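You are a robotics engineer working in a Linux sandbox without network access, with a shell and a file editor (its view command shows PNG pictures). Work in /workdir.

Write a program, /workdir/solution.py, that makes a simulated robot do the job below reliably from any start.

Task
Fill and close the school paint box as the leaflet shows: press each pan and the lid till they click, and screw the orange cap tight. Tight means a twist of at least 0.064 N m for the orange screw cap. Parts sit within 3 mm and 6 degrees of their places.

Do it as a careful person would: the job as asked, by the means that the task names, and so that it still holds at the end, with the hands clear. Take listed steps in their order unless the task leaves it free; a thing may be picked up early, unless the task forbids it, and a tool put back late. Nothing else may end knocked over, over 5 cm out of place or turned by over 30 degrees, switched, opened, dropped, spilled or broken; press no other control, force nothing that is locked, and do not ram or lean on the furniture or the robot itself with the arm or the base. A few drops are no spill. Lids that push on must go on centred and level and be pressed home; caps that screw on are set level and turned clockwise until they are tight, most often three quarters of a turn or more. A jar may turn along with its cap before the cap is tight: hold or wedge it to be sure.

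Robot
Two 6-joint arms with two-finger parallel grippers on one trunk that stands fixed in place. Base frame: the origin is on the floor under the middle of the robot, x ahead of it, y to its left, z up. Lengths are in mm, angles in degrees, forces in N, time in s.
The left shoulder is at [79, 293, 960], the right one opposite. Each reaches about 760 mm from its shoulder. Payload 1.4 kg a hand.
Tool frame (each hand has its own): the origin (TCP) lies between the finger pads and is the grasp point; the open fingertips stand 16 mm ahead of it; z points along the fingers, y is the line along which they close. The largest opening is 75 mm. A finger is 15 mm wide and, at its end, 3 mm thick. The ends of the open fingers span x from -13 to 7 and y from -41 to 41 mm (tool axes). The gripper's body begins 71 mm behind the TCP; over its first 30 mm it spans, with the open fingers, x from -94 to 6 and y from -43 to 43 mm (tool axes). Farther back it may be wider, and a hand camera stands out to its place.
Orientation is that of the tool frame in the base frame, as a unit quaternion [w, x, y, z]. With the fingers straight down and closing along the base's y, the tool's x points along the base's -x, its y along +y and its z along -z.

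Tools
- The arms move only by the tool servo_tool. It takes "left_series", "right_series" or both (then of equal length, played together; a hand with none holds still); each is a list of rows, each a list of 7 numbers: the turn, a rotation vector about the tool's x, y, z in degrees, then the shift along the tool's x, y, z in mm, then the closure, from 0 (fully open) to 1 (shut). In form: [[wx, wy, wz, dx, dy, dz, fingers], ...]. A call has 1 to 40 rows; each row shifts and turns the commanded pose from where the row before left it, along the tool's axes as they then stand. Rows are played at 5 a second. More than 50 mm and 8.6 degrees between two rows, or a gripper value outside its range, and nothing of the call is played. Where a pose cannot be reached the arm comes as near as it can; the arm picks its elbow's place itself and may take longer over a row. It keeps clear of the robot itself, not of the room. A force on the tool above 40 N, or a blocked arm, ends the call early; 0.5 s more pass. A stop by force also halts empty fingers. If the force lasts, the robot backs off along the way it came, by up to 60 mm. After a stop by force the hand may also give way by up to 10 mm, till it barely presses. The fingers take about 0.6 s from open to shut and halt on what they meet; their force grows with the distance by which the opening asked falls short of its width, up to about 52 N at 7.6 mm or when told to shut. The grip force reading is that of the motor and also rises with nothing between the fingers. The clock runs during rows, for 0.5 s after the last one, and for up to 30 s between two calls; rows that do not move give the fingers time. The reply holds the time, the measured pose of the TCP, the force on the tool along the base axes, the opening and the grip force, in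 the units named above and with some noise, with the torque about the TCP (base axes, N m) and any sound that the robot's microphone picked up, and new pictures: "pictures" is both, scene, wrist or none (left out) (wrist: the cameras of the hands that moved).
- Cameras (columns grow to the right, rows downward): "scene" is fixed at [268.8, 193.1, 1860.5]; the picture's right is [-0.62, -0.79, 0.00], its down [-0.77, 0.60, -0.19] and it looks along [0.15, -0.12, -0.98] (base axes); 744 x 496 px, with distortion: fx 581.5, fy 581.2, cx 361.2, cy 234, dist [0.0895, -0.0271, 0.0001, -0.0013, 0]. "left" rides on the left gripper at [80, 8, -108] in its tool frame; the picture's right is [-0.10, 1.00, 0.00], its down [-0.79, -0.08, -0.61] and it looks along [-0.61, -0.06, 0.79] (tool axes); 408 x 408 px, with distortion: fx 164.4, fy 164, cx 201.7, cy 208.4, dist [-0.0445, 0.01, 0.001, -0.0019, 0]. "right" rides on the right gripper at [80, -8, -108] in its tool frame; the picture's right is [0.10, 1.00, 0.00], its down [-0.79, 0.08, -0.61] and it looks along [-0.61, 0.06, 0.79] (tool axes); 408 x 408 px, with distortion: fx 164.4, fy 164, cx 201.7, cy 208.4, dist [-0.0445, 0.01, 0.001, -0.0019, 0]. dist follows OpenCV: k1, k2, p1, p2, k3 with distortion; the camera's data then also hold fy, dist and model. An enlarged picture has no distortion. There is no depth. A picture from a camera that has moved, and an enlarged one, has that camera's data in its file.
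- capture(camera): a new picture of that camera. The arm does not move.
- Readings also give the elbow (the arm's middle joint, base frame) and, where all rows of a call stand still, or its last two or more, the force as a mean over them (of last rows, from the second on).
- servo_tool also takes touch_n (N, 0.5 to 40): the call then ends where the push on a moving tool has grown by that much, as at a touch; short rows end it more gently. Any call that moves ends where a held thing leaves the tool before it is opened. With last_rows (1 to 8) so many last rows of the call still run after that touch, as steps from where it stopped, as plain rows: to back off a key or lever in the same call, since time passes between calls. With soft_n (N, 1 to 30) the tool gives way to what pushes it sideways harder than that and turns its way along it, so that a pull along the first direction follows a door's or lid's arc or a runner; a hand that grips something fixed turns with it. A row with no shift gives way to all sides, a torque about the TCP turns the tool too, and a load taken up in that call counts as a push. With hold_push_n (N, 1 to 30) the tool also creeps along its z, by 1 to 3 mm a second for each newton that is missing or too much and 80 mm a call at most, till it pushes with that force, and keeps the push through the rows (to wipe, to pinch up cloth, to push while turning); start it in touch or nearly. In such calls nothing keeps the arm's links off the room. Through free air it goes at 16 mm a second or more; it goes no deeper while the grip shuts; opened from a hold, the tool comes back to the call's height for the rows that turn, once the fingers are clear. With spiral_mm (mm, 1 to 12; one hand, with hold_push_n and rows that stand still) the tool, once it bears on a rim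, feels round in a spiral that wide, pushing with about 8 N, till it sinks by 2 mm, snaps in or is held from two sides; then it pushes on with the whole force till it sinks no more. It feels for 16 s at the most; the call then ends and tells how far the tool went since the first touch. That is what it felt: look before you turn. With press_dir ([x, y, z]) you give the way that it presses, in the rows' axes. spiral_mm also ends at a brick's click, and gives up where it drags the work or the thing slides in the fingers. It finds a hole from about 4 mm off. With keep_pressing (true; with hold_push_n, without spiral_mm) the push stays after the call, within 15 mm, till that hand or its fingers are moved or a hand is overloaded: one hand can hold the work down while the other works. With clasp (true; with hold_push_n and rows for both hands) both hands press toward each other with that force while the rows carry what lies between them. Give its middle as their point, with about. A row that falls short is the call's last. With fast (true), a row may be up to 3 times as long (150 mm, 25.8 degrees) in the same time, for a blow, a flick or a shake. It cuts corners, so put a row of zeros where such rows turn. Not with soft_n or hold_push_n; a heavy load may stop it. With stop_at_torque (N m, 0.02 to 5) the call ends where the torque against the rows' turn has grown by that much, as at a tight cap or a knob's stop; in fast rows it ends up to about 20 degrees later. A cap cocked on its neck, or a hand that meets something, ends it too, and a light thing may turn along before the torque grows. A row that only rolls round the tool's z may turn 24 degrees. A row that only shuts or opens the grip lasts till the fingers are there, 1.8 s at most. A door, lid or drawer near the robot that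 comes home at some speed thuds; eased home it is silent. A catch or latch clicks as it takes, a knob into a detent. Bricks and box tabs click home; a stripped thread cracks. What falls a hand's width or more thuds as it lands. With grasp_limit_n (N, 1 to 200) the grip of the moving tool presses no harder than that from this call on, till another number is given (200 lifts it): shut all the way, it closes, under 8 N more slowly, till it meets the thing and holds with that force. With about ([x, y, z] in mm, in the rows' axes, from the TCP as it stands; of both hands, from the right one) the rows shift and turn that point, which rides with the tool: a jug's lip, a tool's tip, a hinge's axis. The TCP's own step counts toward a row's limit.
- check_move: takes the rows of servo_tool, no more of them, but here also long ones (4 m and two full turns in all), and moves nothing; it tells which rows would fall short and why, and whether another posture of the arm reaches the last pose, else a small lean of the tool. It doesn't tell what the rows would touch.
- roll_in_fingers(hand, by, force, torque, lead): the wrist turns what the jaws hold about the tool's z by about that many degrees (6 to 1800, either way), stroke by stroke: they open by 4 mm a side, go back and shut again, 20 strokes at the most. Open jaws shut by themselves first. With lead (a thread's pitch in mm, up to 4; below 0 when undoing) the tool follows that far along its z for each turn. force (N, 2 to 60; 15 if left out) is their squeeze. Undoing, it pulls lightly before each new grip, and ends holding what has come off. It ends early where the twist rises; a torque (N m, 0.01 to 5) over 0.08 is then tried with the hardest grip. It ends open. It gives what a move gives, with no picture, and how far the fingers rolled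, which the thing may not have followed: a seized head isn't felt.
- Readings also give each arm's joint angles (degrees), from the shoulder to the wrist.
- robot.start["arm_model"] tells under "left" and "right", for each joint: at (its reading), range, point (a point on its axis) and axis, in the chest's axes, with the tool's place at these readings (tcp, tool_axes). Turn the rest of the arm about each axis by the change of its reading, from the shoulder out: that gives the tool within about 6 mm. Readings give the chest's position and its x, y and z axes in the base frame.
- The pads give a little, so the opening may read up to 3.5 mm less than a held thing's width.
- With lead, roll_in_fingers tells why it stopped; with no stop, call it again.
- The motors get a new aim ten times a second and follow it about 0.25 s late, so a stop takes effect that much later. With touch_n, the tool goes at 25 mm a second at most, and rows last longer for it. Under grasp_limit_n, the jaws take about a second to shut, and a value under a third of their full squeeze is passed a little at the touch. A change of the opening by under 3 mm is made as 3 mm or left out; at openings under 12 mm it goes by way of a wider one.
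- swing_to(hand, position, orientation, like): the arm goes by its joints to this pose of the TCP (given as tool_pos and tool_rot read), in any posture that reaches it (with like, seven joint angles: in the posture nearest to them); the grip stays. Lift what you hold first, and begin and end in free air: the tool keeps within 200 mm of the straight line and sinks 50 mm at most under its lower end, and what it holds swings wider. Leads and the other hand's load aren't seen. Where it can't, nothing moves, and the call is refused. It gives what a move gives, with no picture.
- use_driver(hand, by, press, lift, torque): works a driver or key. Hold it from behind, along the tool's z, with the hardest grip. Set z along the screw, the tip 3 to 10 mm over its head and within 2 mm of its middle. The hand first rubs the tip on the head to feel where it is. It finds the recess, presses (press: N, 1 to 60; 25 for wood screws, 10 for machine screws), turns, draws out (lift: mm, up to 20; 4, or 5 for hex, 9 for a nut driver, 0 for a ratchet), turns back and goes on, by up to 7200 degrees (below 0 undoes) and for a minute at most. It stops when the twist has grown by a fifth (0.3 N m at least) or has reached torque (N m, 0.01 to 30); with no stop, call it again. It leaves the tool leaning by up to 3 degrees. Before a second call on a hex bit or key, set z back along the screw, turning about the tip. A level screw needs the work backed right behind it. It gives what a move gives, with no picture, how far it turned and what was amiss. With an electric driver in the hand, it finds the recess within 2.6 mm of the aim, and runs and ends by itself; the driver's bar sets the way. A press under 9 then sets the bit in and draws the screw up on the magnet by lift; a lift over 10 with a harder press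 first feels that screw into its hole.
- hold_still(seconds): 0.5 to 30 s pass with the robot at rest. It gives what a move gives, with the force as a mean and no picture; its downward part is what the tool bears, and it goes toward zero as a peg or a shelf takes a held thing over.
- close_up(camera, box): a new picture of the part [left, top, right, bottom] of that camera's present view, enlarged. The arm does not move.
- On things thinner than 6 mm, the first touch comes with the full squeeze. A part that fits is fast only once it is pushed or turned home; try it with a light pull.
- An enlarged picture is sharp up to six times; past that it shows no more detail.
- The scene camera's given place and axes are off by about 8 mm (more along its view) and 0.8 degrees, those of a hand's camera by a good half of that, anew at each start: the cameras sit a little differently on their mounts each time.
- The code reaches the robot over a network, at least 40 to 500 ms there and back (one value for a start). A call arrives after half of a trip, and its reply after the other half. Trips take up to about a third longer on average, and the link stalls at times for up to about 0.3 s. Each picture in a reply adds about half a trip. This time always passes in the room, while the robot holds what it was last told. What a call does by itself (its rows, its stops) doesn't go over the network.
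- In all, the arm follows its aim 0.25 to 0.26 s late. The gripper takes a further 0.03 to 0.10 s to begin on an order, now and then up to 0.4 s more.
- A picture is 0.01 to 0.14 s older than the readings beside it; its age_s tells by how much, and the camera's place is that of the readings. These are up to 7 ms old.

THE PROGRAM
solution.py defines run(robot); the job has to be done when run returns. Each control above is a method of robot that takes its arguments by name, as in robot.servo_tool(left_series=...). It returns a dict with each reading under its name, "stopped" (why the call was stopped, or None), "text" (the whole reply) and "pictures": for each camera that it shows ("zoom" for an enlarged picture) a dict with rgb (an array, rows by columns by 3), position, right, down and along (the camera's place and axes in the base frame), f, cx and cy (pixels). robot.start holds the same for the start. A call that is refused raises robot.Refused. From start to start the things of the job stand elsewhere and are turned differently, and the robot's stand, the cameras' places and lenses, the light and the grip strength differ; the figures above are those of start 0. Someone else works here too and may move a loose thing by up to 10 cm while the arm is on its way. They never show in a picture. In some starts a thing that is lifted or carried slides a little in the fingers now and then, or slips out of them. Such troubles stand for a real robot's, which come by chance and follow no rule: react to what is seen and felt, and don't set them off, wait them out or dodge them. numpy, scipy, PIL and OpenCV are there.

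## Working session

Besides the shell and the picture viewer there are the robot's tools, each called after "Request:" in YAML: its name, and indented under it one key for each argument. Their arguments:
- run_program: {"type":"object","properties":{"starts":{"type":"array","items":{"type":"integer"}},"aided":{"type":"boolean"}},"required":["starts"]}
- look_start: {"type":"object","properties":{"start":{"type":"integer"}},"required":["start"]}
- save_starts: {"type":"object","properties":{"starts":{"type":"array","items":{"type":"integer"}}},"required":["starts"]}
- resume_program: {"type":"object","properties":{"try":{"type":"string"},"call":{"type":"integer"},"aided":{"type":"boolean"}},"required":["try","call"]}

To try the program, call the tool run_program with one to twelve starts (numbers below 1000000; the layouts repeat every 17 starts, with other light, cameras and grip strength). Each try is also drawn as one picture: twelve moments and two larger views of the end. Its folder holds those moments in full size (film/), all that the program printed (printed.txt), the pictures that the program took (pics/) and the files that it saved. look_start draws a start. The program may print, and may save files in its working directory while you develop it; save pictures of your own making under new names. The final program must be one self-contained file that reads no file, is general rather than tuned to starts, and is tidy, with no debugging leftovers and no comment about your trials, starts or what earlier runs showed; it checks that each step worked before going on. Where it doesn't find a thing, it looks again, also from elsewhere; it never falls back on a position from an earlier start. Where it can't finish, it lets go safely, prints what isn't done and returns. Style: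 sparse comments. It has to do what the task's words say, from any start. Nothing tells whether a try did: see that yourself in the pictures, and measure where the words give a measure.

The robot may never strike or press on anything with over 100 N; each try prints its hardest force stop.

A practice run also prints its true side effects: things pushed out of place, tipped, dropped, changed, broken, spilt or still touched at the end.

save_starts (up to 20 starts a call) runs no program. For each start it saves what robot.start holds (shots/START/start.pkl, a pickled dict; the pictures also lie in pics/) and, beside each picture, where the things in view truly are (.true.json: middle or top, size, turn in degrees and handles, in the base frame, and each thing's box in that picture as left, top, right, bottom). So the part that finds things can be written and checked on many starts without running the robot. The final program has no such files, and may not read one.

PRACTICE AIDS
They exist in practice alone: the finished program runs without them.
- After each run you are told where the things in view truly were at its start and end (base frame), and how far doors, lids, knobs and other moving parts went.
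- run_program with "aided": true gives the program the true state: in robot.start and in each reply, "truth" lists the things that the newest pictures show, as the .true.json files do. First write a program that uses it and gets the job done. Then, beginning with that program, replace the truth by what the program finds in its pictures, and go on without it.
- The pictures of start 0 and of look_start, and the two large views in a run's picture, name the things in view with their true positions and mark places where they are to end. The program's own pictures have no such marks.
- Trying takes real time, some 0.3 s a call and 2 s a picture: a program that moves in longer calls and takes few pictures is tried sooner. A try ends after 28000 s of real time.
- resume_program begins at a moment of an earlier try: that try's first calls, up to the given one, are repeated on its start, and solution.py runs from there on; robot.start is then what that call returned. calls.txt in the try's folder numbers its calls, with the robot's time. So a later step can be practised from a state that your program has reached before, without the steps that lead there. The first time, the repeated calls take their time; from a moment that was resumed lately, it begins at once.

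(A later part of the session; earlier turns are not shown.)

```bash
cd /workdir && cat src/40_shapes.py src/45_search.py src/46_spot.py
```

```text
# ---------------------------------------------------------------- the parts' shapes

class Solid:
    """A convex piece with rounded edges. Each edge point lies between two faces, with normals a and b."""

    sign, creased, vivid = 0, True, False

    def outline(self, eye):
        """The fields of Edges, and which of them are in sight, for eyes of shape (..., 3)."""
        sight = unit(eye[..., None, :] - self.base)
        a, b = (sight * self.a).sum(-1), (sight * self.b).sum(-1)
        ridge = unit(self.a + self.b)
        rim = a * b < 0
        out = unit(np.cross(self.along, sight))
        out *= np.sign((out * ridge).sum(-1, keepdims=True) + 1e-9)
        radius = np.broadcast_to(self.radius, len(self.base))
        points = self.base + radius[:, None] * np.where(rim[..., None], out, ridge)
        blur = np.where(rim, 0.12, 0.12 + 0.25 * radius)
        crease = (np.minimum(a, b) > 0.3) & self.creased
        sign = np.where(rim & self.vivid, 3, self.sign)
        return points, np.broadcast_to(self.along, points.shape), out, sign, blur, rim | crease

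    def hull(self):
        return self.base + self.a * np.max(self.radius) + self.b * np.max(self.radius)

    def crossing(self, eye, way, axes):
        first, last = ((self.centre + side * (self.half - 0.3) - eye)[..., axes] / way[..., axes] for side in (-1, 1))
        return np.minimum(first, last).max(-1), np.maximum(first, last).min(-1)


class Block(Solid):
    def __init__(self, size, radius, height=0.0, step=2.5, vivid=False):
        self.half, self.radius, self.centre, self.vivid = np.divide(size, 2), radius, height * Z, vivid
        rows = []
        for i, sa, sb in itertools.product(range(3), (-1, 1), (-1, 1)):
            along, a, b = np.roll(np.eye(3), -i, 0) * [[1], [sa], [sb]]
            n = round(2 * (self.half[i] - radius) / step)
            rows += [(self.centre + (a + b + along * (2 * k + 1 - n) / n) * (self.half - radius), along, a, b)
                     for k in range(n)]
        self.base, self.along, self.a, self.b = np.swapaxes(rows, 0, 1)

    def faces(self):
        """For each way to pinch it: the closing axis, the width, and the half size of the face that the pads meet."""
        return [(axis, 2 * self.half[axis], self.half - 0.5 * np.max(self.radius)) for axis in range(3)]

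    def hull(self):
        return self.centre + corners(-self.half, self.half)

    def hides(self, eye, points):
        enter, leave = self.crossing(eye, points - eye + 1e-9, [0, 1, 2])
        return (enter < leave) & (enter < 1)


class Drum(Solid):
    def __init__(self, width, length, radius, height=0.0, step=2.5, vivid=False):
        self.half, self.radius, self.centre, self.vivid = np.array([width, width, length]) / 2, radius, height * Z, vivid
        n = round(np.pi * width / step)
        self.a = np.tile(rot(Z, np.arange(n) * 2 * np.pi / n) @ X, (2, 1))
        self.b = np.repeat([Z, -Z], n, 0)
        self.base, self.along = self.centre + (self.a + self.b) * (self.half - radius), np.cross(Z, self.a)
        n = round(length / step)
        self.levels = np.tile((2 * np.arange(n) + 1 - n) / n * (length / 2 - radius), 2)

    def faces(self):
        return [(0, 2 * self.half[0], np.array([9, 2, self.half[2] - 0.5]))]

    def outline(self, eye):
        toward = unit(eye * (1, 1, 0))[..., None, :]
        lean = np.minimum(self.half[0] / norm(eye[..., :2]), 1)[..., None, None]
        sides = np.repeat([-1, 1], len(self.levels) // 2)[:, None]
        out = lean * toward + np.sqrt(1 - lean ** 2) * sides * np.cross(Z, toward)
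        points = self.centre + out * self.half[0] + self.levels[:, None] * Z
        steep = np.broadcast_to((norm(unit(eye)[..., :2]) > 0.3)[..., None], points.shape[:-1])
        flanks = points, np.broadcast_to(Z, points.shape), out, np.full(steep.shape, 3 * self.vivid), np.full(steep.shape, 0.25), steep
        return [np.concatenate(pair, eye.ndim - 1) for pair in zip(super().outline(eye), flanks)]

    def hides(self, eye, points):
        way = points - eye + 1e-9
        enter, leave = self.crossing(eye, way, [2])
        square = (way[..., :2] ** 2).sum(-1)
        nearest = -(eye * way)[..., :2].sum(-1) / square
        depth = ((self.half[0] - 0.3) ** 2 - ((eye + nearest[..., None] * way)[..., :2] ** 2).sum(-1)) / square
        chord = np.sqrt(np.maximum(depth, 0))
        enter, leave = np.maximum(enter, nearest - chord), np.minimum(leave, nearest + chord)
        return (enter < leave) & (enter < 1)


class Lathe:
    """A slender piece turned about z, given as rows of height and radius. It is painted between its first two marks."""

    def __init__(self, profile, marks, step=2.5):
        self.heights, self.radii = np.transpose(profile)
        self.levels = np.tile(np.arange(self.heights[0] + 1, self.heights[-1], step), 2)
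        self.marks, self.centre = np.repeat(marks, 3), 0 * Z

    def faces(self):
        return [(0, 2 * self.radii.max(), np.array([9, 1.5, 14]))]

    def hull(self):
        half = np.array([self.radii.max(), self.radii.max(), self.heights[-1]])
        return corners(-half, half)

    def outline(self, eye):
        toward = unit(eye * (1, 1, 0))[..., None, :]
        flank = np.repeat([-1, 1], len(self.levels) // 2)[:, None] * np.cross(Z, toward)
        ring = unit(toward + np.resize([-0.6, 0, 0.6], len(self.marks))[:, None] * np.cross(Z, toward))
        out, levels = np.concatenate([flank, ring], -2), np.r_[self.levels, self.marks]
        points = out * np.interp(levels, self.heights, self.radii)[:, None] + levels[:, None] * Z
        along = np.concatenate([0 * flank + Z, np.cross(Z, ring)], -2)
        out = np.concatenate([flank, 0 * ring + np.outer(np.sign(self.marks), Z)], -2)
        seen = norm(unit(eye[..., None, :] - points)[..., :2]) > 0.3
        sign = np.broadcast_to(3 * (levels <= self.marks[3]), seen.shape)
        return points, along, out, sign, np.full(seen.shape, 0.2), seen

    def hides(self, eye, points):
        way = points - eye + 1e-9
        nearest = -(eye * way)[..., :2].sum(-1) / (way[..., :2] ** 2).sum(-1)
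        spot = eye + nearest[..., None] * way
        return (nearest < 1) & (norm(spot[..., :2]) < np.interp(spot[..., 2], self.heights, self.radii, 0, 0))


class Shell(Block):
    """A block of clear, bluish plastic: only its rim shows, and it hides nothing."""

    sign, creased = 2, False

    def hides(self, eye, points):
        return np.zeros(points.shape[:-1], bool)


class Mouth:
    """The rim of a round opening in a face that looks up (side 1) or down (-1)."""

    def __init__(self, width, height, side, step=2.5):
        n = round(np.pi * width / step)
        self.out, self.side = rot(Z, np.arange(n) * 2 * np.pi / n) @ X, side
        self.points = height * Z + self.out * width / 2

    def outline(self, eye):
        seen = unit(eye[..., None, :] - self.points)[..., 2] * self.side > 0.25
        points, along, out = (np.broadcast_to(v, seen.shape + (3,)) for v in (self.points, np.cross(Z, self.out), self.out))
        return points, along, out, np.full(seen.shape, -1), np.full(seen.shape, 0.15), seen

    @staticmethod
    def hides(eye, points):
        return np.zeros(points.shape[:-1], bool)


class Shape:
    """A part made of pieces, about the middle of its size. The turns leave it the same.

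    It is held by its first piece, which the grip makes narrower by the share squash.
    """

    def __init__(self, name, size, pieces, turns, squash=0.0):
        self.name, self.half, self.pieces, self.turns = name, np.divide(size, 2), pieces, np.array(turns)
        self.squash = squash
        self.corners = corners(-self.half, self.half)
        self.rim = np.concatenate([np.linspace(a, b, int(norm(a - b) / 15) + 2) for a, b in itertools.combinations(self.corners, 2)
                                   if np.sum(a != b) == 1])
        self.solids = [piece for piece in pieces if not isinstance(piece, Mouth)]
        self.hulls = [piece.hull() for piece in self.solids]

    def outline(self, eye):
        parts = []
        for piece in self.pieces:
            *fields, seen = piece.outline(eye)
            for other in self.pieces:
                if other is not piece:
                    seen = seen & ~other.hides(eye[..., None, :], fields[0])
            parts.append((*fields, seen))
        return [np.concatenate(field, eye.ndim - 1) for field in zip(*parts)]

    def edges(self, view, place):
        *fields, seen = self.outline((view.eye - place[:3, 3]) @ place[:3, :3])
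        return Edges(*fields)[seen]

    def hides(self, place, eye, points):
        start, ends = (eye - place[:3, 3]) @ place[:3, :3], (points - place[:3, 3]) @ place[:3, :3]
        return np.any([piece.hides(start, ends) for piece in self.pieces], 0)


class Pan(Shape):
    """A white body with a cake of paint on top. The rim around the cake is brighter than what borders on it."""

    def __init__(self):
        body, cake = Block((22, 32, 13.5), 1.2, -0.75), Block((19.6, 29.6, 1.5), 0.7, 6.75)
        upper, foot = body.a[:, 2] + body.b[:, 2] > 0, cake.a[:, 2] + cake.b[:, 2] < 0
        body.sign, body.creased, cake.creased = upper * 1, ~upper, False
        cake.base[foot] += (cake.a + cake.b)[foot] * cake.radius
        cake.radius = cake.radius * ~foot
        super().__init__("pan", (22, 32, 15), [body, cake], spins(2))

    def outline(self, eye):
        points, along, out, sign, blur, seen = super().outline(eye)
        body, eye = self.pieces[0], eye[..., None, :]
        beside = points + 0.6 * out
        on_rim = body.hides(eye, eye + 2 * (beside - eye)) & (np.arange(seen.shape[-1]) >= len(body.base))
        return points, along, out, np.where(on_rim, -1, sign), blur, seen


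def spins(n):
    return list(rot(Z, np.arange(n) * 2 * np.pi / n))


ANY_WAY_UP = spins(2) + [turn @ rot(X, np.pi) for turn in spins(2)]
PAN = Pan()
WELL = Shape("well", (34, 34, 25.3), [Block((34, 34, 18), 3.9, -3.65), Drum(24, 7.3, 0.3, 9), Mouth(21.3, 12.65, 1)], spins(4))
DABBER = Shape("dabber", (36, 26, 18), [Block((36, 26, 18), 2.8, vivid=True)], ANY_WAY_UP, 0.17)
ERASER = Shape("eraser", (40, 18, 15), [Block((40, 18, 15), 2, vivid=True)], ANY_WAY_UP, 0.03)
CAP = Shape("cap", (31.7, 31.7, 12), [Drum(31.7, 12, 1.4, vivid=True)], spins(24))
BRUSH = Shape("brush", (9, 9, 152), [Lathe(((-76, 2.7), (-60, 3.5), (-40, 4.3), (34, 4.3), (45, 3.8), (56, 3.5), (62, 4.1),
                                             (66, 3.5), (71, 2.5), (76, 0.6)), (-76, 34, 56))], spins(24))
LID = Shape("lid", (150, 240, 35.4), [Block((12, 60, 14), 2, 24.7), Shell((149.8, 239.8, 35.4), 0.3, 0, 4)], spins(2))


# ---------------------------------------------------------------- finding a part's pose

def turned_up(ups, step):
    """Orientations that bring each of these directions of a part to the top, at every yaw."""
    axis = np.cross(ups, Z) + 1e-6 * X
    upright = Rotation.from_rotvec(unit(axis) * np.arccos(np.clip(ups[:, 2:], -1, 1))).as_matrix()
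    return (rot(Z, np.arange(0, 360, step) * DEG)[:, None] @ upright).reshape(-1, 3, 3)


def sphere(n):
    k = np.arange(n) + 0.5
    z = 1 - 2 * k / n
    return np.c_[np.sqrt(1 - z * z) * np.cos(2.39996 * k), np.sqrt(1 - z * z) * np.sin(2.39996 * k), z]


def angle_between(a, b, turns):
    """The least angle from orientations a to b, for a part that these turns leave unchanged."""
    trace = np.einsum("...ij,kij->...k", a, b @ turns)
    return np.arccos(np.clip((trace.max(-1) - 1) / 2, -1, 1))


def distinct(orientations, turns, apart, most=None):
    kept, left = [], np.arange(len(orientations))
    while len(left) and len(kept) != most:
        kept.append(left[0])
        left = left[angle_between(orientations[left], orientations[left[0]], turns) > apart]
    return np.array(kept)


class Patch:
    """How clearly edges of each direction show in a view around a point, as seen straight along the ray to it."""

    CELL, SIZE, WAYS = 0.75, 124, 8

    def __init__(self, view, point):
        self.eye, self.point = view.eye, point
        self.ahead, self.distance = unit(point - view.eye), norm(point - view.eye)
        first = unit(np.cross(view.cam[:3, 1], self.ahead))
        self.axes = np.array([first, np.cross(self.ahead, first)])
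        half = self.CELL * self.SIZE / 2
        uv = view.pixels(point + grid((-half, -half), (half, half), 0, self.CELL)[..., :2] @ self.axes)[0]
        blur = max(0.35 * self.CELL * view.f / self.distance, 0.1)
        rgb = view.sample(cv2.GaussianBlur(view.rgb, (0, 0), blur), uv)
        self.seen = cv2.erode((view.sample(view.clear, uv) > 0.99).astype(np.float32), np.ones((3, 3)))
        slopes = np.gradient(rgb, axis=(0, 1))
        whole = np.sqrt((slopes[0] ** 2 + slopes[1] ** 2).sum(-1)) + 1e-6
        floor = 3 * np.median(whole[self.seen > 0]) if self.seen.any() else 1
        self.maps = []
        for angle in np.arange(self.WAYS) * np.pi / self.WAYS:
            across = norm(np.cos(angle) * slopes[0] + np.sin(angle) * slopes[1])
            clear = (across ** 2 / (across ** 2 + floor ** 2) * (across / whole) ** 8).astype(np.float32)
            clear = cv2.GaussianBlur(cv2.dilate(clear, np.ones((3, 3))), (0, 0), 1)
            self.maps.append((clear - 0.3) * self.seen)
        self.maps = np.array(self.maps).ravel()

    def scan(self, sketch, orientations, reach):
        """For each orientation the best score within reach, and the sideways shift that gives it."""
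        points, along, _, _, _, seen = sketch.outline((self.eye - self.point) @ orientations)
        frames = np.swapaxes(orientations, 1, 2) @ np.c_[self.axes.T, self.ahead]
        order = np.argsort(~seen, 1, kind="stable")[:, :seen.sum(1).max()]
        points, along = (np.take_along_axis(v, order[..., None], 1) @ frames for v in (points, along))
        seen = np.take_along_axis(seen, order, 1) * norm(along[..., :2])
        cells = points[..., :2] / (1 + points[..., 2:] / self.distance) / self.CELL + self.SIZE / 2
        ways = np.round(np.arctan2(along[..., 0], -along[..., 1]) / np.pi * self.WAYS).astype(int) % self.WAYS
        steps = np.arange(-(reach // 1.5), reach // 1.5 + 1).astype(int) * 2
        shifts = np.array([s for s in itertools.product(steps, steps) if norm(s) * self.CELL <= reach])
        index = (ways * self.SIZE ** 2 + cells.round() @ (self.SIZE, 1)).astype(np.int32)
        weights = seen.astype(np.float32)
        scores = np.array([(self.maps.take(index + s, mode="clip") * weights).sum(1) for s in shifts @ (self.SIZE, 1)])
        return scores.max(0), shifts[scores.argmax(0)] * self.CELL @ self.axes


@functools.cache
def orientations_of(sketch):
    """All ways in which a part can lie, and a factor that favours the flat ones."""
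    flat = turned_up(np.r_[np.eye(3), -np.eye(3)], 7.5)
    every = np.r_[flat, turned_up(sphere(230), 360 / 27)]
    kept = distinct(every, sketch.turns, 5 * DEG)
    return every[kept], 1 + 0.08 * (kept < len(flat))


SKETCHES = {shape: Shape(shape.name, 2 * shape.half, pieces, turns) for shape, pieces, turns in (
    (PAN, [Block((21.5, 31.5, 14.2), 1, 0, 4.5)], ANY_WAY_UP),
    (WELL, [Block((34, 34, 18), 3.9, -3.65, 5), Drum(24, 7.3, 0.3, 9, 5), Mouth(21.3, 12.65, 1, 5)], spins(4)),
    (DABBER, [Block((36, 26, 18), 2.8, 0, 4.5)], ANY_WAY_UP),
    (ERASER, [Block((40, 18, 15), 2, 0, 4.5)], ANY_WAY_UP),
    (CAP, [Drum(31.7, 12, 1.4, 0, 4)], spins(24) + [turn @ rot(X, np.pi) for turn in spins(24)]))}


def search(shape, views, patches, reach=9.0):
    """The best fit of a shape that lies any way up near the patches' point."""
    sketch = SKETCHES[shape]
    ways, favour = orientations_of(sketch)
    scores, shifts = map(np.array, zip(*(patch.scan(sketch, ways, reach) for patch in patches)))
    order, fits = np.argsort(-scores.sum(0) * favour), []
    axes = np.array([patch.axes for patch in patches])
    for k in order[distinct(ways[order], sketch.turns, 20 * DEG, 5)]:
        seen = np.einsum("vij,vj->vi", axes, shifts[:, k])
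        shift = np.linalg.lstsq(np.r_[axes.reshape(-1, 3), 0.15 * np.eye(3)], np.r_[seen.ravel(), 0, 0, 0])[0]
        rest = np.array([(s - a.T @ a @ shift) @ v.cam[:3, :2] for s, a, v in zip(shifts[:, k], axes, views)])
        for flip in (np.eye(3), rot(X, np.pi))[:1 + (shape is PAN)]:
            fits.append(Fit(shape.edges, views, pose(ways[k] @ flip, patches[0].point + shift), sigmas(5, 10),
                            (2.5, 1.5, 1, 0.7), slack=1.5, shifts=rest))
    return max(fits, key=lambda fit: fit.merit)


def unhidden(shape, terrain, held=False):
    """A model that gives those edges of a shape that the terrain does not hide. A held one is posed in tool axes."""
    def model(view, place):
        edges, closing = shape.edges(view, place), place[1, :3]
        edges.points = edges.points - held * shape.squash * np.outer(edges.points @ closing, closing)
        points, eye = apply(view.frame @ place, edges.points), apply(view.frame, [view.eye])
        path = points[:, None] + unit(eye - points)[:, None] * np.arange(2, 30, 3)[:, None]
        return edges[terrain.clearance(path) > 0]
    return model


def seat_fit(shape, terrain, views, place):
    """How well a part shows right at a place, going only by those of its edges whose look is known."""
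    def model(view, _):
        edges = unhidden(shape, terrain)(view, place)
        return edges[edges.sign != 0]
    return Fit(model, views, place, sigmas((0.7, 0.7, 1.2), 1.2), (3, 2, 1.5, 1, 0.7))


def track(shape, view, place, spread, axis, model=None, reach=12):
    """Finds a part near where it was, when it may have shifted, and turned a little about an axis."""
    model, reaches = model or shape.edges, (4, 3, 2, 1, 0.7) if shape in SKETCHES else (9, 6, 4, 3, 2, 1)
    fits = [Fit(model, [view], place, spread, reaches)]
    if fits[0].share < 0.85:
        if shape in SKETCHES:
            ways = rot(axis, np.arange(-24, 25, 6) * DEG) @ place[:3, :3]
            scores, shifts = Patch(view, place[:3, 3]).scan(SKETCHES[shape], ways, reach)
            starts = [pose(ways[k], place[:3, 3] + shifts[k]) for k in np.argsort(-scores)[:2]]
        else:
            starts = [moved(place, (0, 0, 0, *axis * angle * DEG)) for angle in (-18, -12, -6, 6, 12, 18)]
            starts += [moved(place, way * reach * 0.7) for way in spins(6) @ view.cam[:3, 0]]
        fits += [Fit(model, [view], start, 2 * spread, reaches, place) for start in starts]
    return max(fits, key=lambda fit: fit.merit)


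def enclosed_spots(view, middle, reach, cell=1.25):
    """Points near the middle that edges surround as they would a small part, each with a score up to 1."""
    points = grid(middle[:2] - reach, middle[:2] + reach, 5, cell)
    rgb, seen = top_view(view, points)
    if not seen.any():
        return []
    seen = ndimage.binary_erosion(seen, iterations=4)
    slopes = np.gradient(cv2.GaussianBlur(np.log(rgb + 12), (0, 0), 0.8), axis=(0, 1))
    whole = np.sqrt((slopes[0] ** 2 + slopes[1] ** 2).sum(-1)) + 1e-9
    floor, sides = max(4 * np.quantile(whole[seen], 0.4), 0.025) if seen.any() else 1, []
    for angle in np.arange(16) * np.pi / 8:
        way = np.array([np.cos(angle), np.sin(angle)])
        across = norm(way[0] * slopes[0] + way[1] * slopes[1])
        clear = (across ** 2 / (across ** 2 + floor ** 2) * (across / whole) ** 2 * seen).astype(np.float32)
        ray = np.zeros((41, 41), np.uint8)
        ray[tuple((20 + np.outer(np.arange(5, 24) / cell, way)).round().astype(int).T)] = 1
        sides.append(cv2.dilate(clear, ray, borderValue=0))
    score = cv2.GaussianBlur(np.sort(sides, 0)[:6].mean(0), (0, 0), 4 / cell)
    peaks = (score == ndimage.maximum_filter(score, 25)) & (score > 0.12)
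    return list(zip(score[peaks], points[peaks]))


def streak(view, middle, reach, channel, height):
    """The longest slender patch of strong red (channel 0), or of blue (2) beside the box: its length and its pose."""
    points = grid(middle[:2] - reach, middle[:2] + reach, height, 1.0)
    rgb, seen = top_view(view, points)
    if not seen.any():
        return 0, None
    rgb = rgb / np.median(rgb[seen] / rgb[seen].mean(-1, keepdims=True), 0)
    rival = rgb[..., 1:].max(-1) if channel == 0 else rgb[..., 0]
    ground = view.on_plane(view.pixels(points)[0], 5)
    beside = (abs(ground[..., :2]) > BOX_HALF + 6).any(-1) | (channel == 0)
    strong = seen & (rgb[..., channel] > 1.5 * rival + 4) & beside & ((points[..., 0] < 140) | (abs(points[..., 1]) > 280))
    labels, count = ndimage.label(ndimage.binary_opening(strong, iterations=2))
    best = 0, None
    for k in range(1, count + 1):
        spots = points[labels == k]
        spread, axes = np.linalg.eigh(np.cov(spots[:, :2].T))
        width, length = np.sqrt(12 * spread)
        if length > max(2.4 * width, 45, best[0]) and width < 28:
            best = length, pose(rot(Z, np.arctan2(axes[1, 1], axes[0, 1])), spots.mean(0))
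    return best


def cake_line(view, place):
    """How deep the dark line is that a cake on this pan's top would draw inside the rim, as a share of the brightness."""
    depths = []
    for out, along in ((X, Y), (-X, Y), (Y, X), (-Y, X)):
        points = 6 * Z + np.linspace(-0.7, 0.7, 40)[:, None] * along * PAN.half + out * PAN.half
        rgb, seen = top_view(view, apply(place, points + np.arange(-4.5, 0.1, 0.15)[:, None, None] * out))
        if seen.all():
            level = rgb.mean((1, 2))
            brim = np.minimum(np.maximum.accumulate(level), np.maximum.accumulate(level[::-1])[::-1])
            depths.append((brim - level).max() / level.max())
    return max(depths, default=0.0)


# For the two long parts: the colour channel and height of their streak, and their likely poses in its frame.
STREAKS = {BRUSH: (0, 14.0, [pose(rot(Y, way * np.pi / 2), (21 * way, 0, -2)) for way in (1, -1)]),
           LID: (2, 45.0, [pose(rot(Z, np.pi / 2) @ rot(X, lean * DEG), (0, 0, -28)) for lean in (0, -3, 3)])}


def fit_long(shape, views, point):
    channel, height, poses = STREAKS[shape]
    places = [streak(view, point, 110, channel, height)[1] for view in views]
    fits = [Fit(shape.edges, views, place @ way, sigmas(8, 4), (10, 8, 6, 4, 3, 2, 1.2), slack=1.5)
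            for place in places if place is not None for way in poses]
    return max(fits, key=lambda fit: fit.merit, default=None)


HUES = {DABBER: (1.0, 0.82, 0.2), ERASER: (0.22, 0.62, 0.4), CAP: (1.0, 0.45, 0.18)}
PAINTS = {"white": (1.0, 1.0, 1.0), "yellow": (1.03, 0.84, 0.22), "orange": (1.0, 0.48, 0.22),
          "red": (0.78, 0.21, 0.22), "pink": (0.98, 0.57, 0.73), "purple": (0.45, 0.29, 0.66),
          "blue": (0.24, 0.37, 0.76), "teal": (0.19, 0.58, 0.63), "green": (0.26, 0.59, 0.3),
          "brown": (0.47, 0.32, 0.25), "grey": (0.58, 0.58, 0.63), "black": (0.24, 0.24, 0.25)}


def shows_hue(view, point, hue):
    rgb, seen = top_view(view, grid(point[:2] - 15, point[:2] + 15, point[2], 1.0))
    rgb = rgb[seen] / surroundings(view, point)
    chroma = rgb / (rgb.sum(-1, keepdims=True) + 1e-3) - 1 / 3
    return np.sum((norm(chroma) > 0.08) & (unit(chroma) @ unit(hue - np.mean(hue)) > 0.95)) > 60


def paint_seen(view, place):
    """The colour of a pan's cake, with its white rim as 1, or None if the view does not show it."""
    colour = face_colour(view, place, PAN)
    rim, seen = top_view(view, apply(place, Edges.rectangle(6 * Z, (21, 31), 0, 1.0).points)[None])
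    if colour is None or seen.mean() < 0.5:
        return None
    grey = surroundings(view, place[:3, 3])
    return colour / grey * grey.mean() / np.quantile(rim[seen].mean(-1), 0.87)


def identify(views, point):
    """The small part that lies at the point, as its shape and fit, or None."""
    patches, fits = [Patch(view, point) for view in views], {}
    for reach, shape in itertools.product((9, 18), SKETCHES):
        if shape not in HUES or any(shows_hue(view, point, HUES[shape]) for view in views):
            fit = search(shape, views, patches, reach)
            fits[shape] = max(fit, fits.get(shape, fit), key=lambda f: f.merit)
        found = max(fits, key=lambda s: fits[s].merit)
        if fits[found].share > (0.65 if shape is CAP else 0.85):
            break
    fit = fits[found]
    if fit.share < 0.6:
        return None
    if found in (PAN, CAP) and is_flipped(found, views, fit):
        fit = Fit(found.edges, views, fit.pose @ pose(rot(X, np.pi)), sigmas(5, 10), (2.5, 1.5, 1, 0.7),
                  slack=1.5, shifts=fit.shifts)
    return found, fit


def face_colour(view, place, shape):
    """The colour in the middle of a part's top, or None if the view does not show it."""
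    top = apply(place, grid(-0.5 * shape.half, 0.5 * shape.half, shape.half[2], 1.0))
    rgb, seen = top_view(view, top)
    if seen.mean() > 0.5 and unit(view.eye - place[:3, 3]) @ place[:3, 2] > 0.3:
        return np.median(rgb[seen], 0)
    return None


def is_flipped(shape, views, fit):
    """Whether top and bottom are mistaken for each other: a pan's top has its cake, and a cap is dark inside."""
    votes = []
    for (k, view), side in itertools.product(enumerate(views), (1, -1)):
        place = fit.seen_by(view, k) @ pose(rot(X, (side < 0) * np.pi))
        colour = face_colour(view, place, shape)
        if colour is None:
            continue
        around = surroundings(view, place[:3, 3])
        if shape is CAP:
            votes.append(side if colour[0] > 0.45 * around[0] else -side)
        elif np.ptp(colour / around) > 0.25 * (colour / around).max():
            votes.append(3 * side)
        else:
            votes.append(side * np.clip(cake_line(view, place) / 0.02 - 1, -1, 3))
    return sum(votes) < 0 if votes else shape is CAP and fit.pose[2, 2] < 0


def surroundings(view, point):
    """The colour of the grey ground around a part."""
    ring = rot(Z, np.arange(60) * 6 * DEG) @ X * np.array([24, 28, 32])[:, None, None]
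    rgb, seen = top_view(view, ring + point)
    return np.median(rgb[seen], 0) + 1 if seen.any() else np.full(3, 128.0)
```

```bash
cd /workdir && cat src/50_arm.py src/55_grasp.py src/57_steps.py
```

```text
# ---------------------------------------------------------------- one arm

STIFFNESS = np.array([80e3, 80e3, 80e3, 10e3, 10e3, 10e3])  # N mm per radian
JOINT_LOW, JOINT_HIGH = np.array([[-100, -25, 25, -76, -75, -113], [100, 100, 160, 76, 75, 113]]) * DEG
# The corners of the gripper's body and of its camera, and how far each has to stay from the middle of the trunk.
BULK = np.r_[corners((-96, -46, -105), (8, 46, -66)), corners((80, -20, -124), (101, 20, -99))]
KEEP_OFF = np.repeat((175.0, 152.0), 8)


def camera_pose(pic):
    axes = Rotation.from_matrix(np.transpose([pic["right"], pic["down"], pic["along"]]))
    return pose(axes.as_matrix(), pic["position"])


def between(a, b, shares):
    step, shares = gap(a, b), np.asarray(shares)[:, None]
    return pose(Rotation.from_rotvec(shares * step[3:]).as_matrix() @ a[:3, :3], a[:3, 3] + shares * step[:3])


class Arm:
    """Moves and looks with one arm. Poses given to it are true ones, in the box's frame."""

    def __init__(self, robot, hand, box):
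        self.robot, self.hand, self.clicks = robot, hand, 0
        self.note(robot.start)
        self.aim, self.asked = self.read, self.opening
        self.goal, self.trim, self.adrift, self.parked = self.q, np.zeros(6), True, False
        self.cal = Calibration(hand, box, inv(self.read) @ camera_pose(robot.start["pictures"][hand]))

    def note(self, reply):
        w, x, y, z = reply[self.hand + "_tool_rot"]
        self.read = pose(Rotation.from_quat([x, y, z, w]).as_matrix(), reply[self.hand + "_tool_pos"])
        self.q = joints(self.hand, self.read)[0]
        self.opening = reply[self.hand + "_gripper_width"]
        self.reply = reply
        self.listen(reply)

    def listen(self, reply):
        self.clicks += any(line.startswith("heard") and "snap" in line for line in reply["text"].splitlines())

    @property
    def tool(self):
        return self.cal.tool(self.q)

    def room(self, tool):
        """Joint readings for tool poses, and the margin to the arm's limits (mm or degrees; below 0: out of reach)."""
        q, spare = self.cal.joints(tool)
        bulk = apply(chain(self.hand, q)[0], BULK)[..., :2]
        trunk = (norm(np.maximum(abs(bulk) - (0, 260), 0)) - KEEP_OFF).min(-1)
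        return q, np.min([np.minimum(q - JOINT_LOW, JOINT_HIGH - q).min(-1) / DEG, spare, trunk], 0)

    def play(self, qs, opening=None, may_stop=False, **options):
        """Runs through these joint commands, one a row. If it may stop, returns why it did, or None."""
        self.asked = self.asked if opening is None else opening
        closure, aims, last = float(np.clip(1 - self.asked / OPEN, 0, 1)), [], self.aim
        for aim in chain(self.hand, np.asarray(qs))[0]:
            step = gap(last, aim)
            n = int(max(norm(step[:3]) / 48, norm(step[3:]) / (8.4 * DEG))) + 1
            aims += list(between(last, aim, np.arange(1, n + 1) / n))
            last = aim
        for first in range(0, len(aims), 40):
            part = np.array(aims[first:first + 40])
            steps = inv(np.r_[[self.aim], part[:-1]]) @ part
            rows = np.c_[log(steps) / DEG, steps[:, :3, 3], np.full(len(part), closure)].round(5)
            self.note(self.robot.servo_tool(**{self.hand + "_series": rows.tolist()}, **options))
            self.aim = part[-1]
            stop = self.reply["stopped"] or ("out of reach" if "out of reach" in self.reply["text"] else None)
            if stop:
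                self.aim, self.goal, self.trim, self.adrift = self.read, self.q, np.zeros(6), True
                if may_stop:
                    return stop
                raise Setback(stop)
        return None

    def anchor(self):
        """Sets the commanded pose outright: at the start and after a stop it is known only roughly."""
        x, y, z, w = Rotation.from_matrix(self.read[:3, :3]).as_quat().tolist()
        with contextlib.suppress(self.robot.Refused):
            reply = self.robot.swing_to(hand=self.hand, position=self.read[:3, 3].tolist(), orientation=[w, x, y, z],
                                        like=self.reply[self.hand + "_joint angles"])
            self.aim, self.goal, self.trim, self.adrift = self.read, self.q, np.zeros(6), False
            self.note(reply)

    def follow(self, qs, opening=None, rest=1, **options):
        self.goal = qs[-1]
        return self.play(np.r_[qs, [qs[-1]] * rest].reshape(-1, 6) + self.trim if rest else qs + self.trim,
                         opening, **options)

    def line(self, start, end, pace):
        step = gap(start, end)
        n = int(max(norm(step[:3]) / pace, norm(step[3:]) / (7 * DEG))) + 1
        return self.cal.joints(between(start, end, np.arange(1, n + 1) / n))[0]

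    def slide(self, *tools, pace=20, **options):
        """Goes straight from pose to pose, by pace mm a row."""
        stops = (self.cal.tool(self.goal),) + tools
        return self.follow(np.concatenate([self.line(a, b, pace) for a, b in zip(stops, stops[1:])]), **options)

    def settle(self, within=0.7, tries=3):
        """Makes up for what the soft joints fall short of their goal."""
        for _ in range(tries):
            miss = gap(self.tool, self.cal.tool(self.goal))
            if norm(miss[:3]) < within and norm(miss[3:]) < 0.8 * DEG:
                break
            self.trim = self.trim + 0.8 * (self.goal - self.q)
            self.follow([self.goal])

    def nudge(self, step):
        """Adds a small step to all commands that follow."""
        tool = self.cal.tool(self.goal)
        self.trim = self.trim + self.cal.joints(moved(tool, step))[0] - self.cal.joints(tool)[0]

    def load(self, force, at, moment=(0, 0, 0)):
        """How far beyond its goal each joint must be sent for the tool to push with this force at a point."""
        wrench = np.r_[force, moment + np.cross(at - self.cal.tool(self.goal)[:3, 3], force)]
        return jacobian(self.hand, self.goal).T @ wrench / STIFFNESS

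    def press(self, at, forces):
        """Pushes down at a point, harder and harder, until something clicks."""
        trim, clicks = self.trim, self.clicks
        for force in forces:
            self.trim = trim + self.load(-force * Z, at)
            if self.follow([self.goal], rest=2, may_stop=True) or self.clicks > clicks:
                break
        self.goal, self.trim = self.q, np.zeros(6)

    def dip(self, height, depth=0.0):
        """Rises by height and sinks slowly to depth below the goal: then friction acts alike each time."""
        tool = self.cal.tool(self.goal)
        levels = np.r_[np.multiply(height, (0.5, 1, 1))[:3 * (height > 0)], np.arange(height - 1.5, -depth, -1.5), -depth]
        self.follow(self.cal.joints(pose(tool[:3, :3], tool[:3, 3] + np.outer(levels, Z)))[0])

    def touch_down(self):
        for _ in range(6):
            height = self.tool[2, 3]
            self.slide(raised(self.cal.tool(self.goal), -5), pace=2.6)
            if height - self.tool[2, 3] < 2.5:
                break

    def let_go(self, opening):
        """Takes the strain out of the arm, so that it drags nothing along, and opens the fingers."""
        self.goal = self.q
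        self.trim = self.load(-0.7 * Z, self.tool[:3, 3])
        self.follow([self.goal], rest=0, may_stop=True)
        for _ in range(3):
            self.grip(opening, 2, may_stop=True)
            if self.opening > opening - 1.5:
                break
        self.trim = np.zeros(6)

    def rise(self, height, **options):
        self.slide(backed(self.cal.tool(self.goal), height), pace=12, **options)

    def grip(self, opening, rows=1, **options):
        return self.play([joints(self.hand, self.aim)[0]] * rows, opening, **options)

    def look(self, points=None, margin=0.0):
        """An enlarged picture that holds the points, or the whole view."""
        lens, box = self.robot.start["pictures"][self.hand], np.array([0, 0, 408, 408])
        if points is not None:
            local = apply(inv(self.cal.camera(self.q)), np.reshape(points, (-1, 3)))
            depth = np.maximum(local[:, 2:], 20)
            flat = np.clip(local[:, :2] / depth, -1.5, 1.5)
            uv = flat * (1 + lens["dist"][0] * (flat ** 2).sum(1, keepdims=True)) * lens["f"] + (lens["cx"], lens["cy"])
            pad = margin * lens["f"] / depth * (1 + (flat ** 2).sum(1, keepdims=True))
            low, high = np.clip((uv - pad).min(0), 0, 408), np.clip((uv + pad).max(0), 0, 408)
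            half = np.clip((high - low).max() / 2, 34, 204)
            middle = np.clip((low + high) / 2, half, 408 - half)
            box = np.r_[middle - half, middle + half]
        reply = self.robot.close_up(camera=self.hand, box=[int(b) for b in box])
        self.listen(reply)
        pic = reply["pictures"]["zoom"]
        q = joints(self.hand, camera_pose(pic) @ inv(self.cal.seat))[0]
        view = View(pic, self.cal.camera(q))
        view.q, view.arm, view.tool, view.opening = q, self, self.cal.tool(q), self.opening
        view.block_fingers(view.tool, self.opening)
        return view

    def travel(self, tool, terrain, carried=None, opening=None, above=35.0):
        """Goes to a pose in free air. An empty hand that is stopped on the way rises and sets out once more."""
        self.cal.unpin()
        for last in (carried is not None, True):
            if self.adrift:
                self.anchor()
            self.trim = np.zeros(6)
            if not self.follow(self.route(tool, terrain, carried, opening, above), opening, may_stop=not last):
                return
            self.slide(moved(self.tool, (25, 0, 50)), may_stop=True)

    def route(self, tool, terrain, carried, opening, above):
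        """The way by the joints to a pose, with the shoulder raised to stay above everything."""
        end = self.cal.joints(tool)[0]
        rough = self.cal.tool(self.goal + np.linspace(0, 1, 30)[:, None] * (end - self.goal))
        steps = gap(rough[:-1], rough[1:])
        n = int(np.maximum(norm(steps[:, :3]) / 40, norm(steps[:, 3:]) / (8 * DEG)).sum()) + 2
        qs = self.goal + np.linspace(0, 1, n + 1)[:, None] * (end - self.goal)
        points = hand_points(max(self.asked, opening or 0))
        points = points if carried is None else np.r_[points, carried]
        swept = apply(self.cal.tool(qs), points)
        clear = terrain.clearance(swept)
        way = np.r_[0, np.cumsum(norm(np.diff(swept, axis=0)).max(1))]
        wanted = np.minimum(above, np.minimum(clear[0] + 0.5 * way, clear[-1] + 0.5 * (way[-1] - way)))
        lift = np.maximum(wanted - clear, 0)
        lift[1:-1] = np.maximum(lift, 0.6 * ndimage.maximum_filter1d(lift, 3))[1:-1]
        qs[:, 1] -= lift / np.maximum(norm(chain(self.hand, qs)[0][:, :2, 3] - arm_root(self.hand)[:2]) - 60, 120)
        return qs[1:]

    def vantages(self, target, distance, terrain, slant=20.0, above=25.0):
        """Tool poses that see the target slant degrees off the fingers' direction, their lines of sight and costs."""
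        yaw, tilt = np.meshgrid(np.arange(-135, 136, 15), np.arange(-30, 46, 7.5))
        turns = facing(yaw.ravel(), tilt.ravel())
        spot = self.cal.seat[:3, 3] + distance * (rot(Y, -slant * DEG) @ Z)
        tools = pose(turns, target - turns @ spot)
        q, margin = self.room(tools)
        good = (margin > 0) & (terrain.clearance(apply(tools, hand_points(self.asked))) > above)
        sight = unit(target - (tools @ self.cal.seat)[:, :3, 3])
        return tools[good], sight[good], abs(q - self.goal).max(-1)[good] / (300 * DEG) + 1.2 * np.exp(-margin[good] / 10)

    def find_fingers(self):
        """Learns the camera's seat from the open fingers in its picture."""
        mount = self.cal.mount()
        view = self.look(apply(self.tool, finger_sections(OPEN)[:, :3].reshape(-1, 3)), 6)
        view.cam, view.clear[2:-2, 2:-2] = mount, 1
        shift = carry_over(view.eye, np.zeros(3))
        outline = finger_outline(OPEN)
        fit = Fit(lambda *_: outline, [view], np.eye(4), shift @ np.diag(sigmas(5, 0.4) ** 2) @ shift.T,
                  (8, 6, 4, 3, 2, 1, 0.7, 0.5))
        if fit.share > 0.65:
            self.cal.add_mount(inv(fit.pose) @ mount, shift.T @ fit.info @ shift / 2)
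        return fit.share > 0.65

    def find_box(self, view, edges, learn=True):
        """Corrects the view's camera pose by the box's edges in it. Returns whether they were found."""
        shift = carry_over(view.eye, np.zeros(3))
        doubt = shift @ self.cal.doubt(view.q) @ shift.T
        fit = Fit(lambda *_: edges, [view], np.eye(4), 4 * doubt, (4, 3, 2, 1, 1))
        if fit.share < 0.85 and fit.count > 150:
            for start in box_guesses(view, 50, 2.0)[:3]:
                wide = Fit(lambda *_: edges, [view], start, 9 * doubt + np.diag(sigmas(4, 1) ** 2), (8, 6, 4, 2, 1, 1), np.eye(4))
                fit = max(fit, wide, key=lambda f: f.support)
        view.fit = fit
        if fit.share < 0.75 or fit.support < 60:
            return False
        shift = carry_over(view.eye, fit.pose[:3, 3])
        view.cam = inv(fit.pose) @ view.cam
        if learn:
            self.cal.add_camera(view.q, view.cam, shift.T @ fit.info @ shift)
        view.tool = view.cam @ inv(self.cal.mount())
        return True


# ---------------------------------------------------------------- ways to hold a part

PAD = np.array([(x, 0, z) for z in np.arange(TIP - 0.5, 3, -1.0) for x in np.arange(-16, 6, 1.0)
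                if np.interp(-z, -FINGER[:, 0], FINGER[:, 1]) < x < 5])
NIP = np.array([0, 0, TIP - 4.5])
TURN_STEP = 7.5


YAWS, TILTS = np.arange(-180, 180, 15), np.arange(-37.5, 53, TURN_STEP)
RESTS = turned_up(np.r_[np.eye(3), -np.eye(3)], 15)  # row 6 * yaw + face


def tightness(clearance):
    return np.where(clearance > 1, 2 * np.exp(-(np.maximum(clearance, 1) - 1) / 1.5), np.inf)


def settling(shape, up):
    """For directions in a part's frame that point up: the face that ends on top, and a cost for the fall onto it."""
    reach = np.sort(abs(up) / shape.half, -1)
    axis = (abs(up) / shape.half).argmax(-1)
    face = axis + 3 * (np.take_along_axis(up, axis[..., None], -1)[..., 0] < 0)
    slope, tall = reach[..., 1] / reach[..., 2], shape.half[axis] / shape.half.min()
    return face, np.where((slope < 0.56) & (tall < 2.7), 3 * slope + 0.5 * (tall - 1), np.inf), slope < 0.01


class Grasps:
    """Tool poses in a part's frame that pinch its body, with the width held and a cost for a poor hold.

    The stances are the pairs of a grasp and a tilt of the hand with which the part can be put on flat ground.
    """

    def __init__(self, shape):
        rows = [row for face in shape.pieces[0].faces() for row in self.pinches(shape, *face)]
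        self.tools, self.widths, self.costs = map(np.array, zip(*rows))
        self.kinds = np.array([np.argmax(angle_between(RESTS, rest, shape.turns) < DEG) for rest in RESTS])
        hands, holds = facing(0, TILTS), inv(self.tools)
        turns = hands @ holds[:, None, :3, :3]
        face, fall, level = settling(shape, turns[..., 2, :])
        lowest = (apply(holds, np.concatenate(shape.hulls)) @ hands[:, 2].T).min(1)
        cost = fall + tightness((hand_points(30) @ hands[:, 2].T).min(0) - lowest)
        self.grasp, self.tilt = pairs = np.nonzero(np.isfinite(cost))
        self.stance_costs, self.level = cost[pairs].astype(np.float32), level[pairs]
        nearness = np.einsum("pij,rij->pr", turns[pairs], RESTS) - 9 * (np.arange(len(RESTS)) % 6 != face[pairs][:, None])
        self.rests = self.kinds[(nearness.argmax(1) + 6 * YAWS[:, None] // 15) % len(RESTS)]

    @staticmethod
    def pinches(shape, axis, width, flat):
        close, u, v = np.roll(np.eye(3), -axis, 0)
        spots = [0 * X] + [way * k for way in (u, v, -u, -v) for k in abs(way) @ flat - np.arange(-1, 8, 1.5) if k > 1]
        sides = (1,) if (shape.turns @ close @ close).min() < -0.99 else (1, -1)
        hand = hand_points(width)
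        for side, angle in itertools.product(sides, np.arange(0, 360, TURN_STEP) * DEG):
            ahead = rot(close, angle) @ u
            turn = np.c_[np.cross(side * close, ahead), side * close, ahead]
            for spot in spots + [-ahead * k for k in (-3, 2, 5, 8, 11)]:
                pad = (PAD - NIP) @ turn.T + spot
                touch = np.clip((flat - abs(pad)).min(1) / 2 + 0.5, 0, 1)
                middle = touch @ pad / max(touch.sum(), 1)
                cost = 3 * max(0, 1 - touch.sum() / min(90, 2 * (flat @ u) * (flat @ v))) + norm(middle[:2]) / 8
                if cost < 2.6:
                    tool = pose(turn, shape.pieces[0].centre + spot - turn @ NIP)
                    points = apply(tool, hand)
                    if not any((abs(points - piece.centre) < piece.half + (1, 1, 3)).all(1).any() for piece in shape.solids[1:]):
                        yield tool, width, cost


grasps_of = functools.cache(Grasps)


def way_out(tool):
    """The direction nearest to straight up in which the open fingers can leave a part."""
    closing = tool[..., :3, 1]
    return unit(Z - closing * closing[..., 2:])


def backed(tool, distance):
    return pose(tool[..., :3, :3], tool[..., :3, 3] + distance * way_out(tool))


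def strain(arm, tools, widths, terrain, gaps, spare=0.0):
    """The cost of having the tool at these poses: infinite if out of reach or if the hand does not fit in.

    The hand has to fit with the jaws opened past the widths by each of the gaps but the last, which is only wished for.
    """
    widths, cost = np.broadcast_to(widths, tools.shape[:-2]), np.full(tools.shape[:-2], np.inf)
    margin, down = np.full(cost.shape, -1.0), tools[..., 2, 2] < -0.5
    margin[down] = arm.room(tools[down])[1] - spare
    for width in np.unique(widths):
        some = (margin > 0) & (widths == width)
        poses = tools[some]
        *needed, wished = (terrain.clearance(apply(poses, hand_points(min(width + extra, OPEN)))) for extra in gaps)
        cost[some] = (tightness(np.min(needed, 0)) + np.minimum(tightness(wished) / 2, 1.2) + 2 * np.exp(-margin[some] / 5)
                      + 2 * (1 + poses[:, 2, 2]) + 4 * abs(poses[:, 2, 1]))
    return cost


# ---------------------------------------------------------------- the leaflet's steps

# goal: the part's pose in the box; depth: how far it goes into its place; grip: the squeeze that it is held with.
Step = collections.namedtuple("Step", "name shape goal depth grip")
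ACROSS = rot(Z, np.pi / 2)
STEPS = [Step(colour + " pan", PAN, pose(ACROSS, (x, y, 12.5)), 5, 40)
         for colour, (x, y) in zip(PAINTS, itertools.product(PAN_ROWS, PAN_COLUMNS))]
STEPS += [Step("water well", WELL, pose(None, (39, -88, 16.5)), 9.2, 25),
          Step("cap", CAP, pose(None, (39, -88, 30)), 6.5, 15),
          Step("brush", BRUSH, pose(rot(X, -np.pi / 2), (BRUSH_LINE, 28, 16.4)), 8, 15),
          Step("eraser", ERASER, pose(ACROSS, (-51, -88, 11.4)), 5, 15),
          Step("dabber", DABBER, pose(ACROSS, (-9, -88, 13)), 6, 8),
          Step("lid", LID, pose(None, (0, 0, 26.3)), 3.3, 50)]
CLICKING = (PAN, LID)
```

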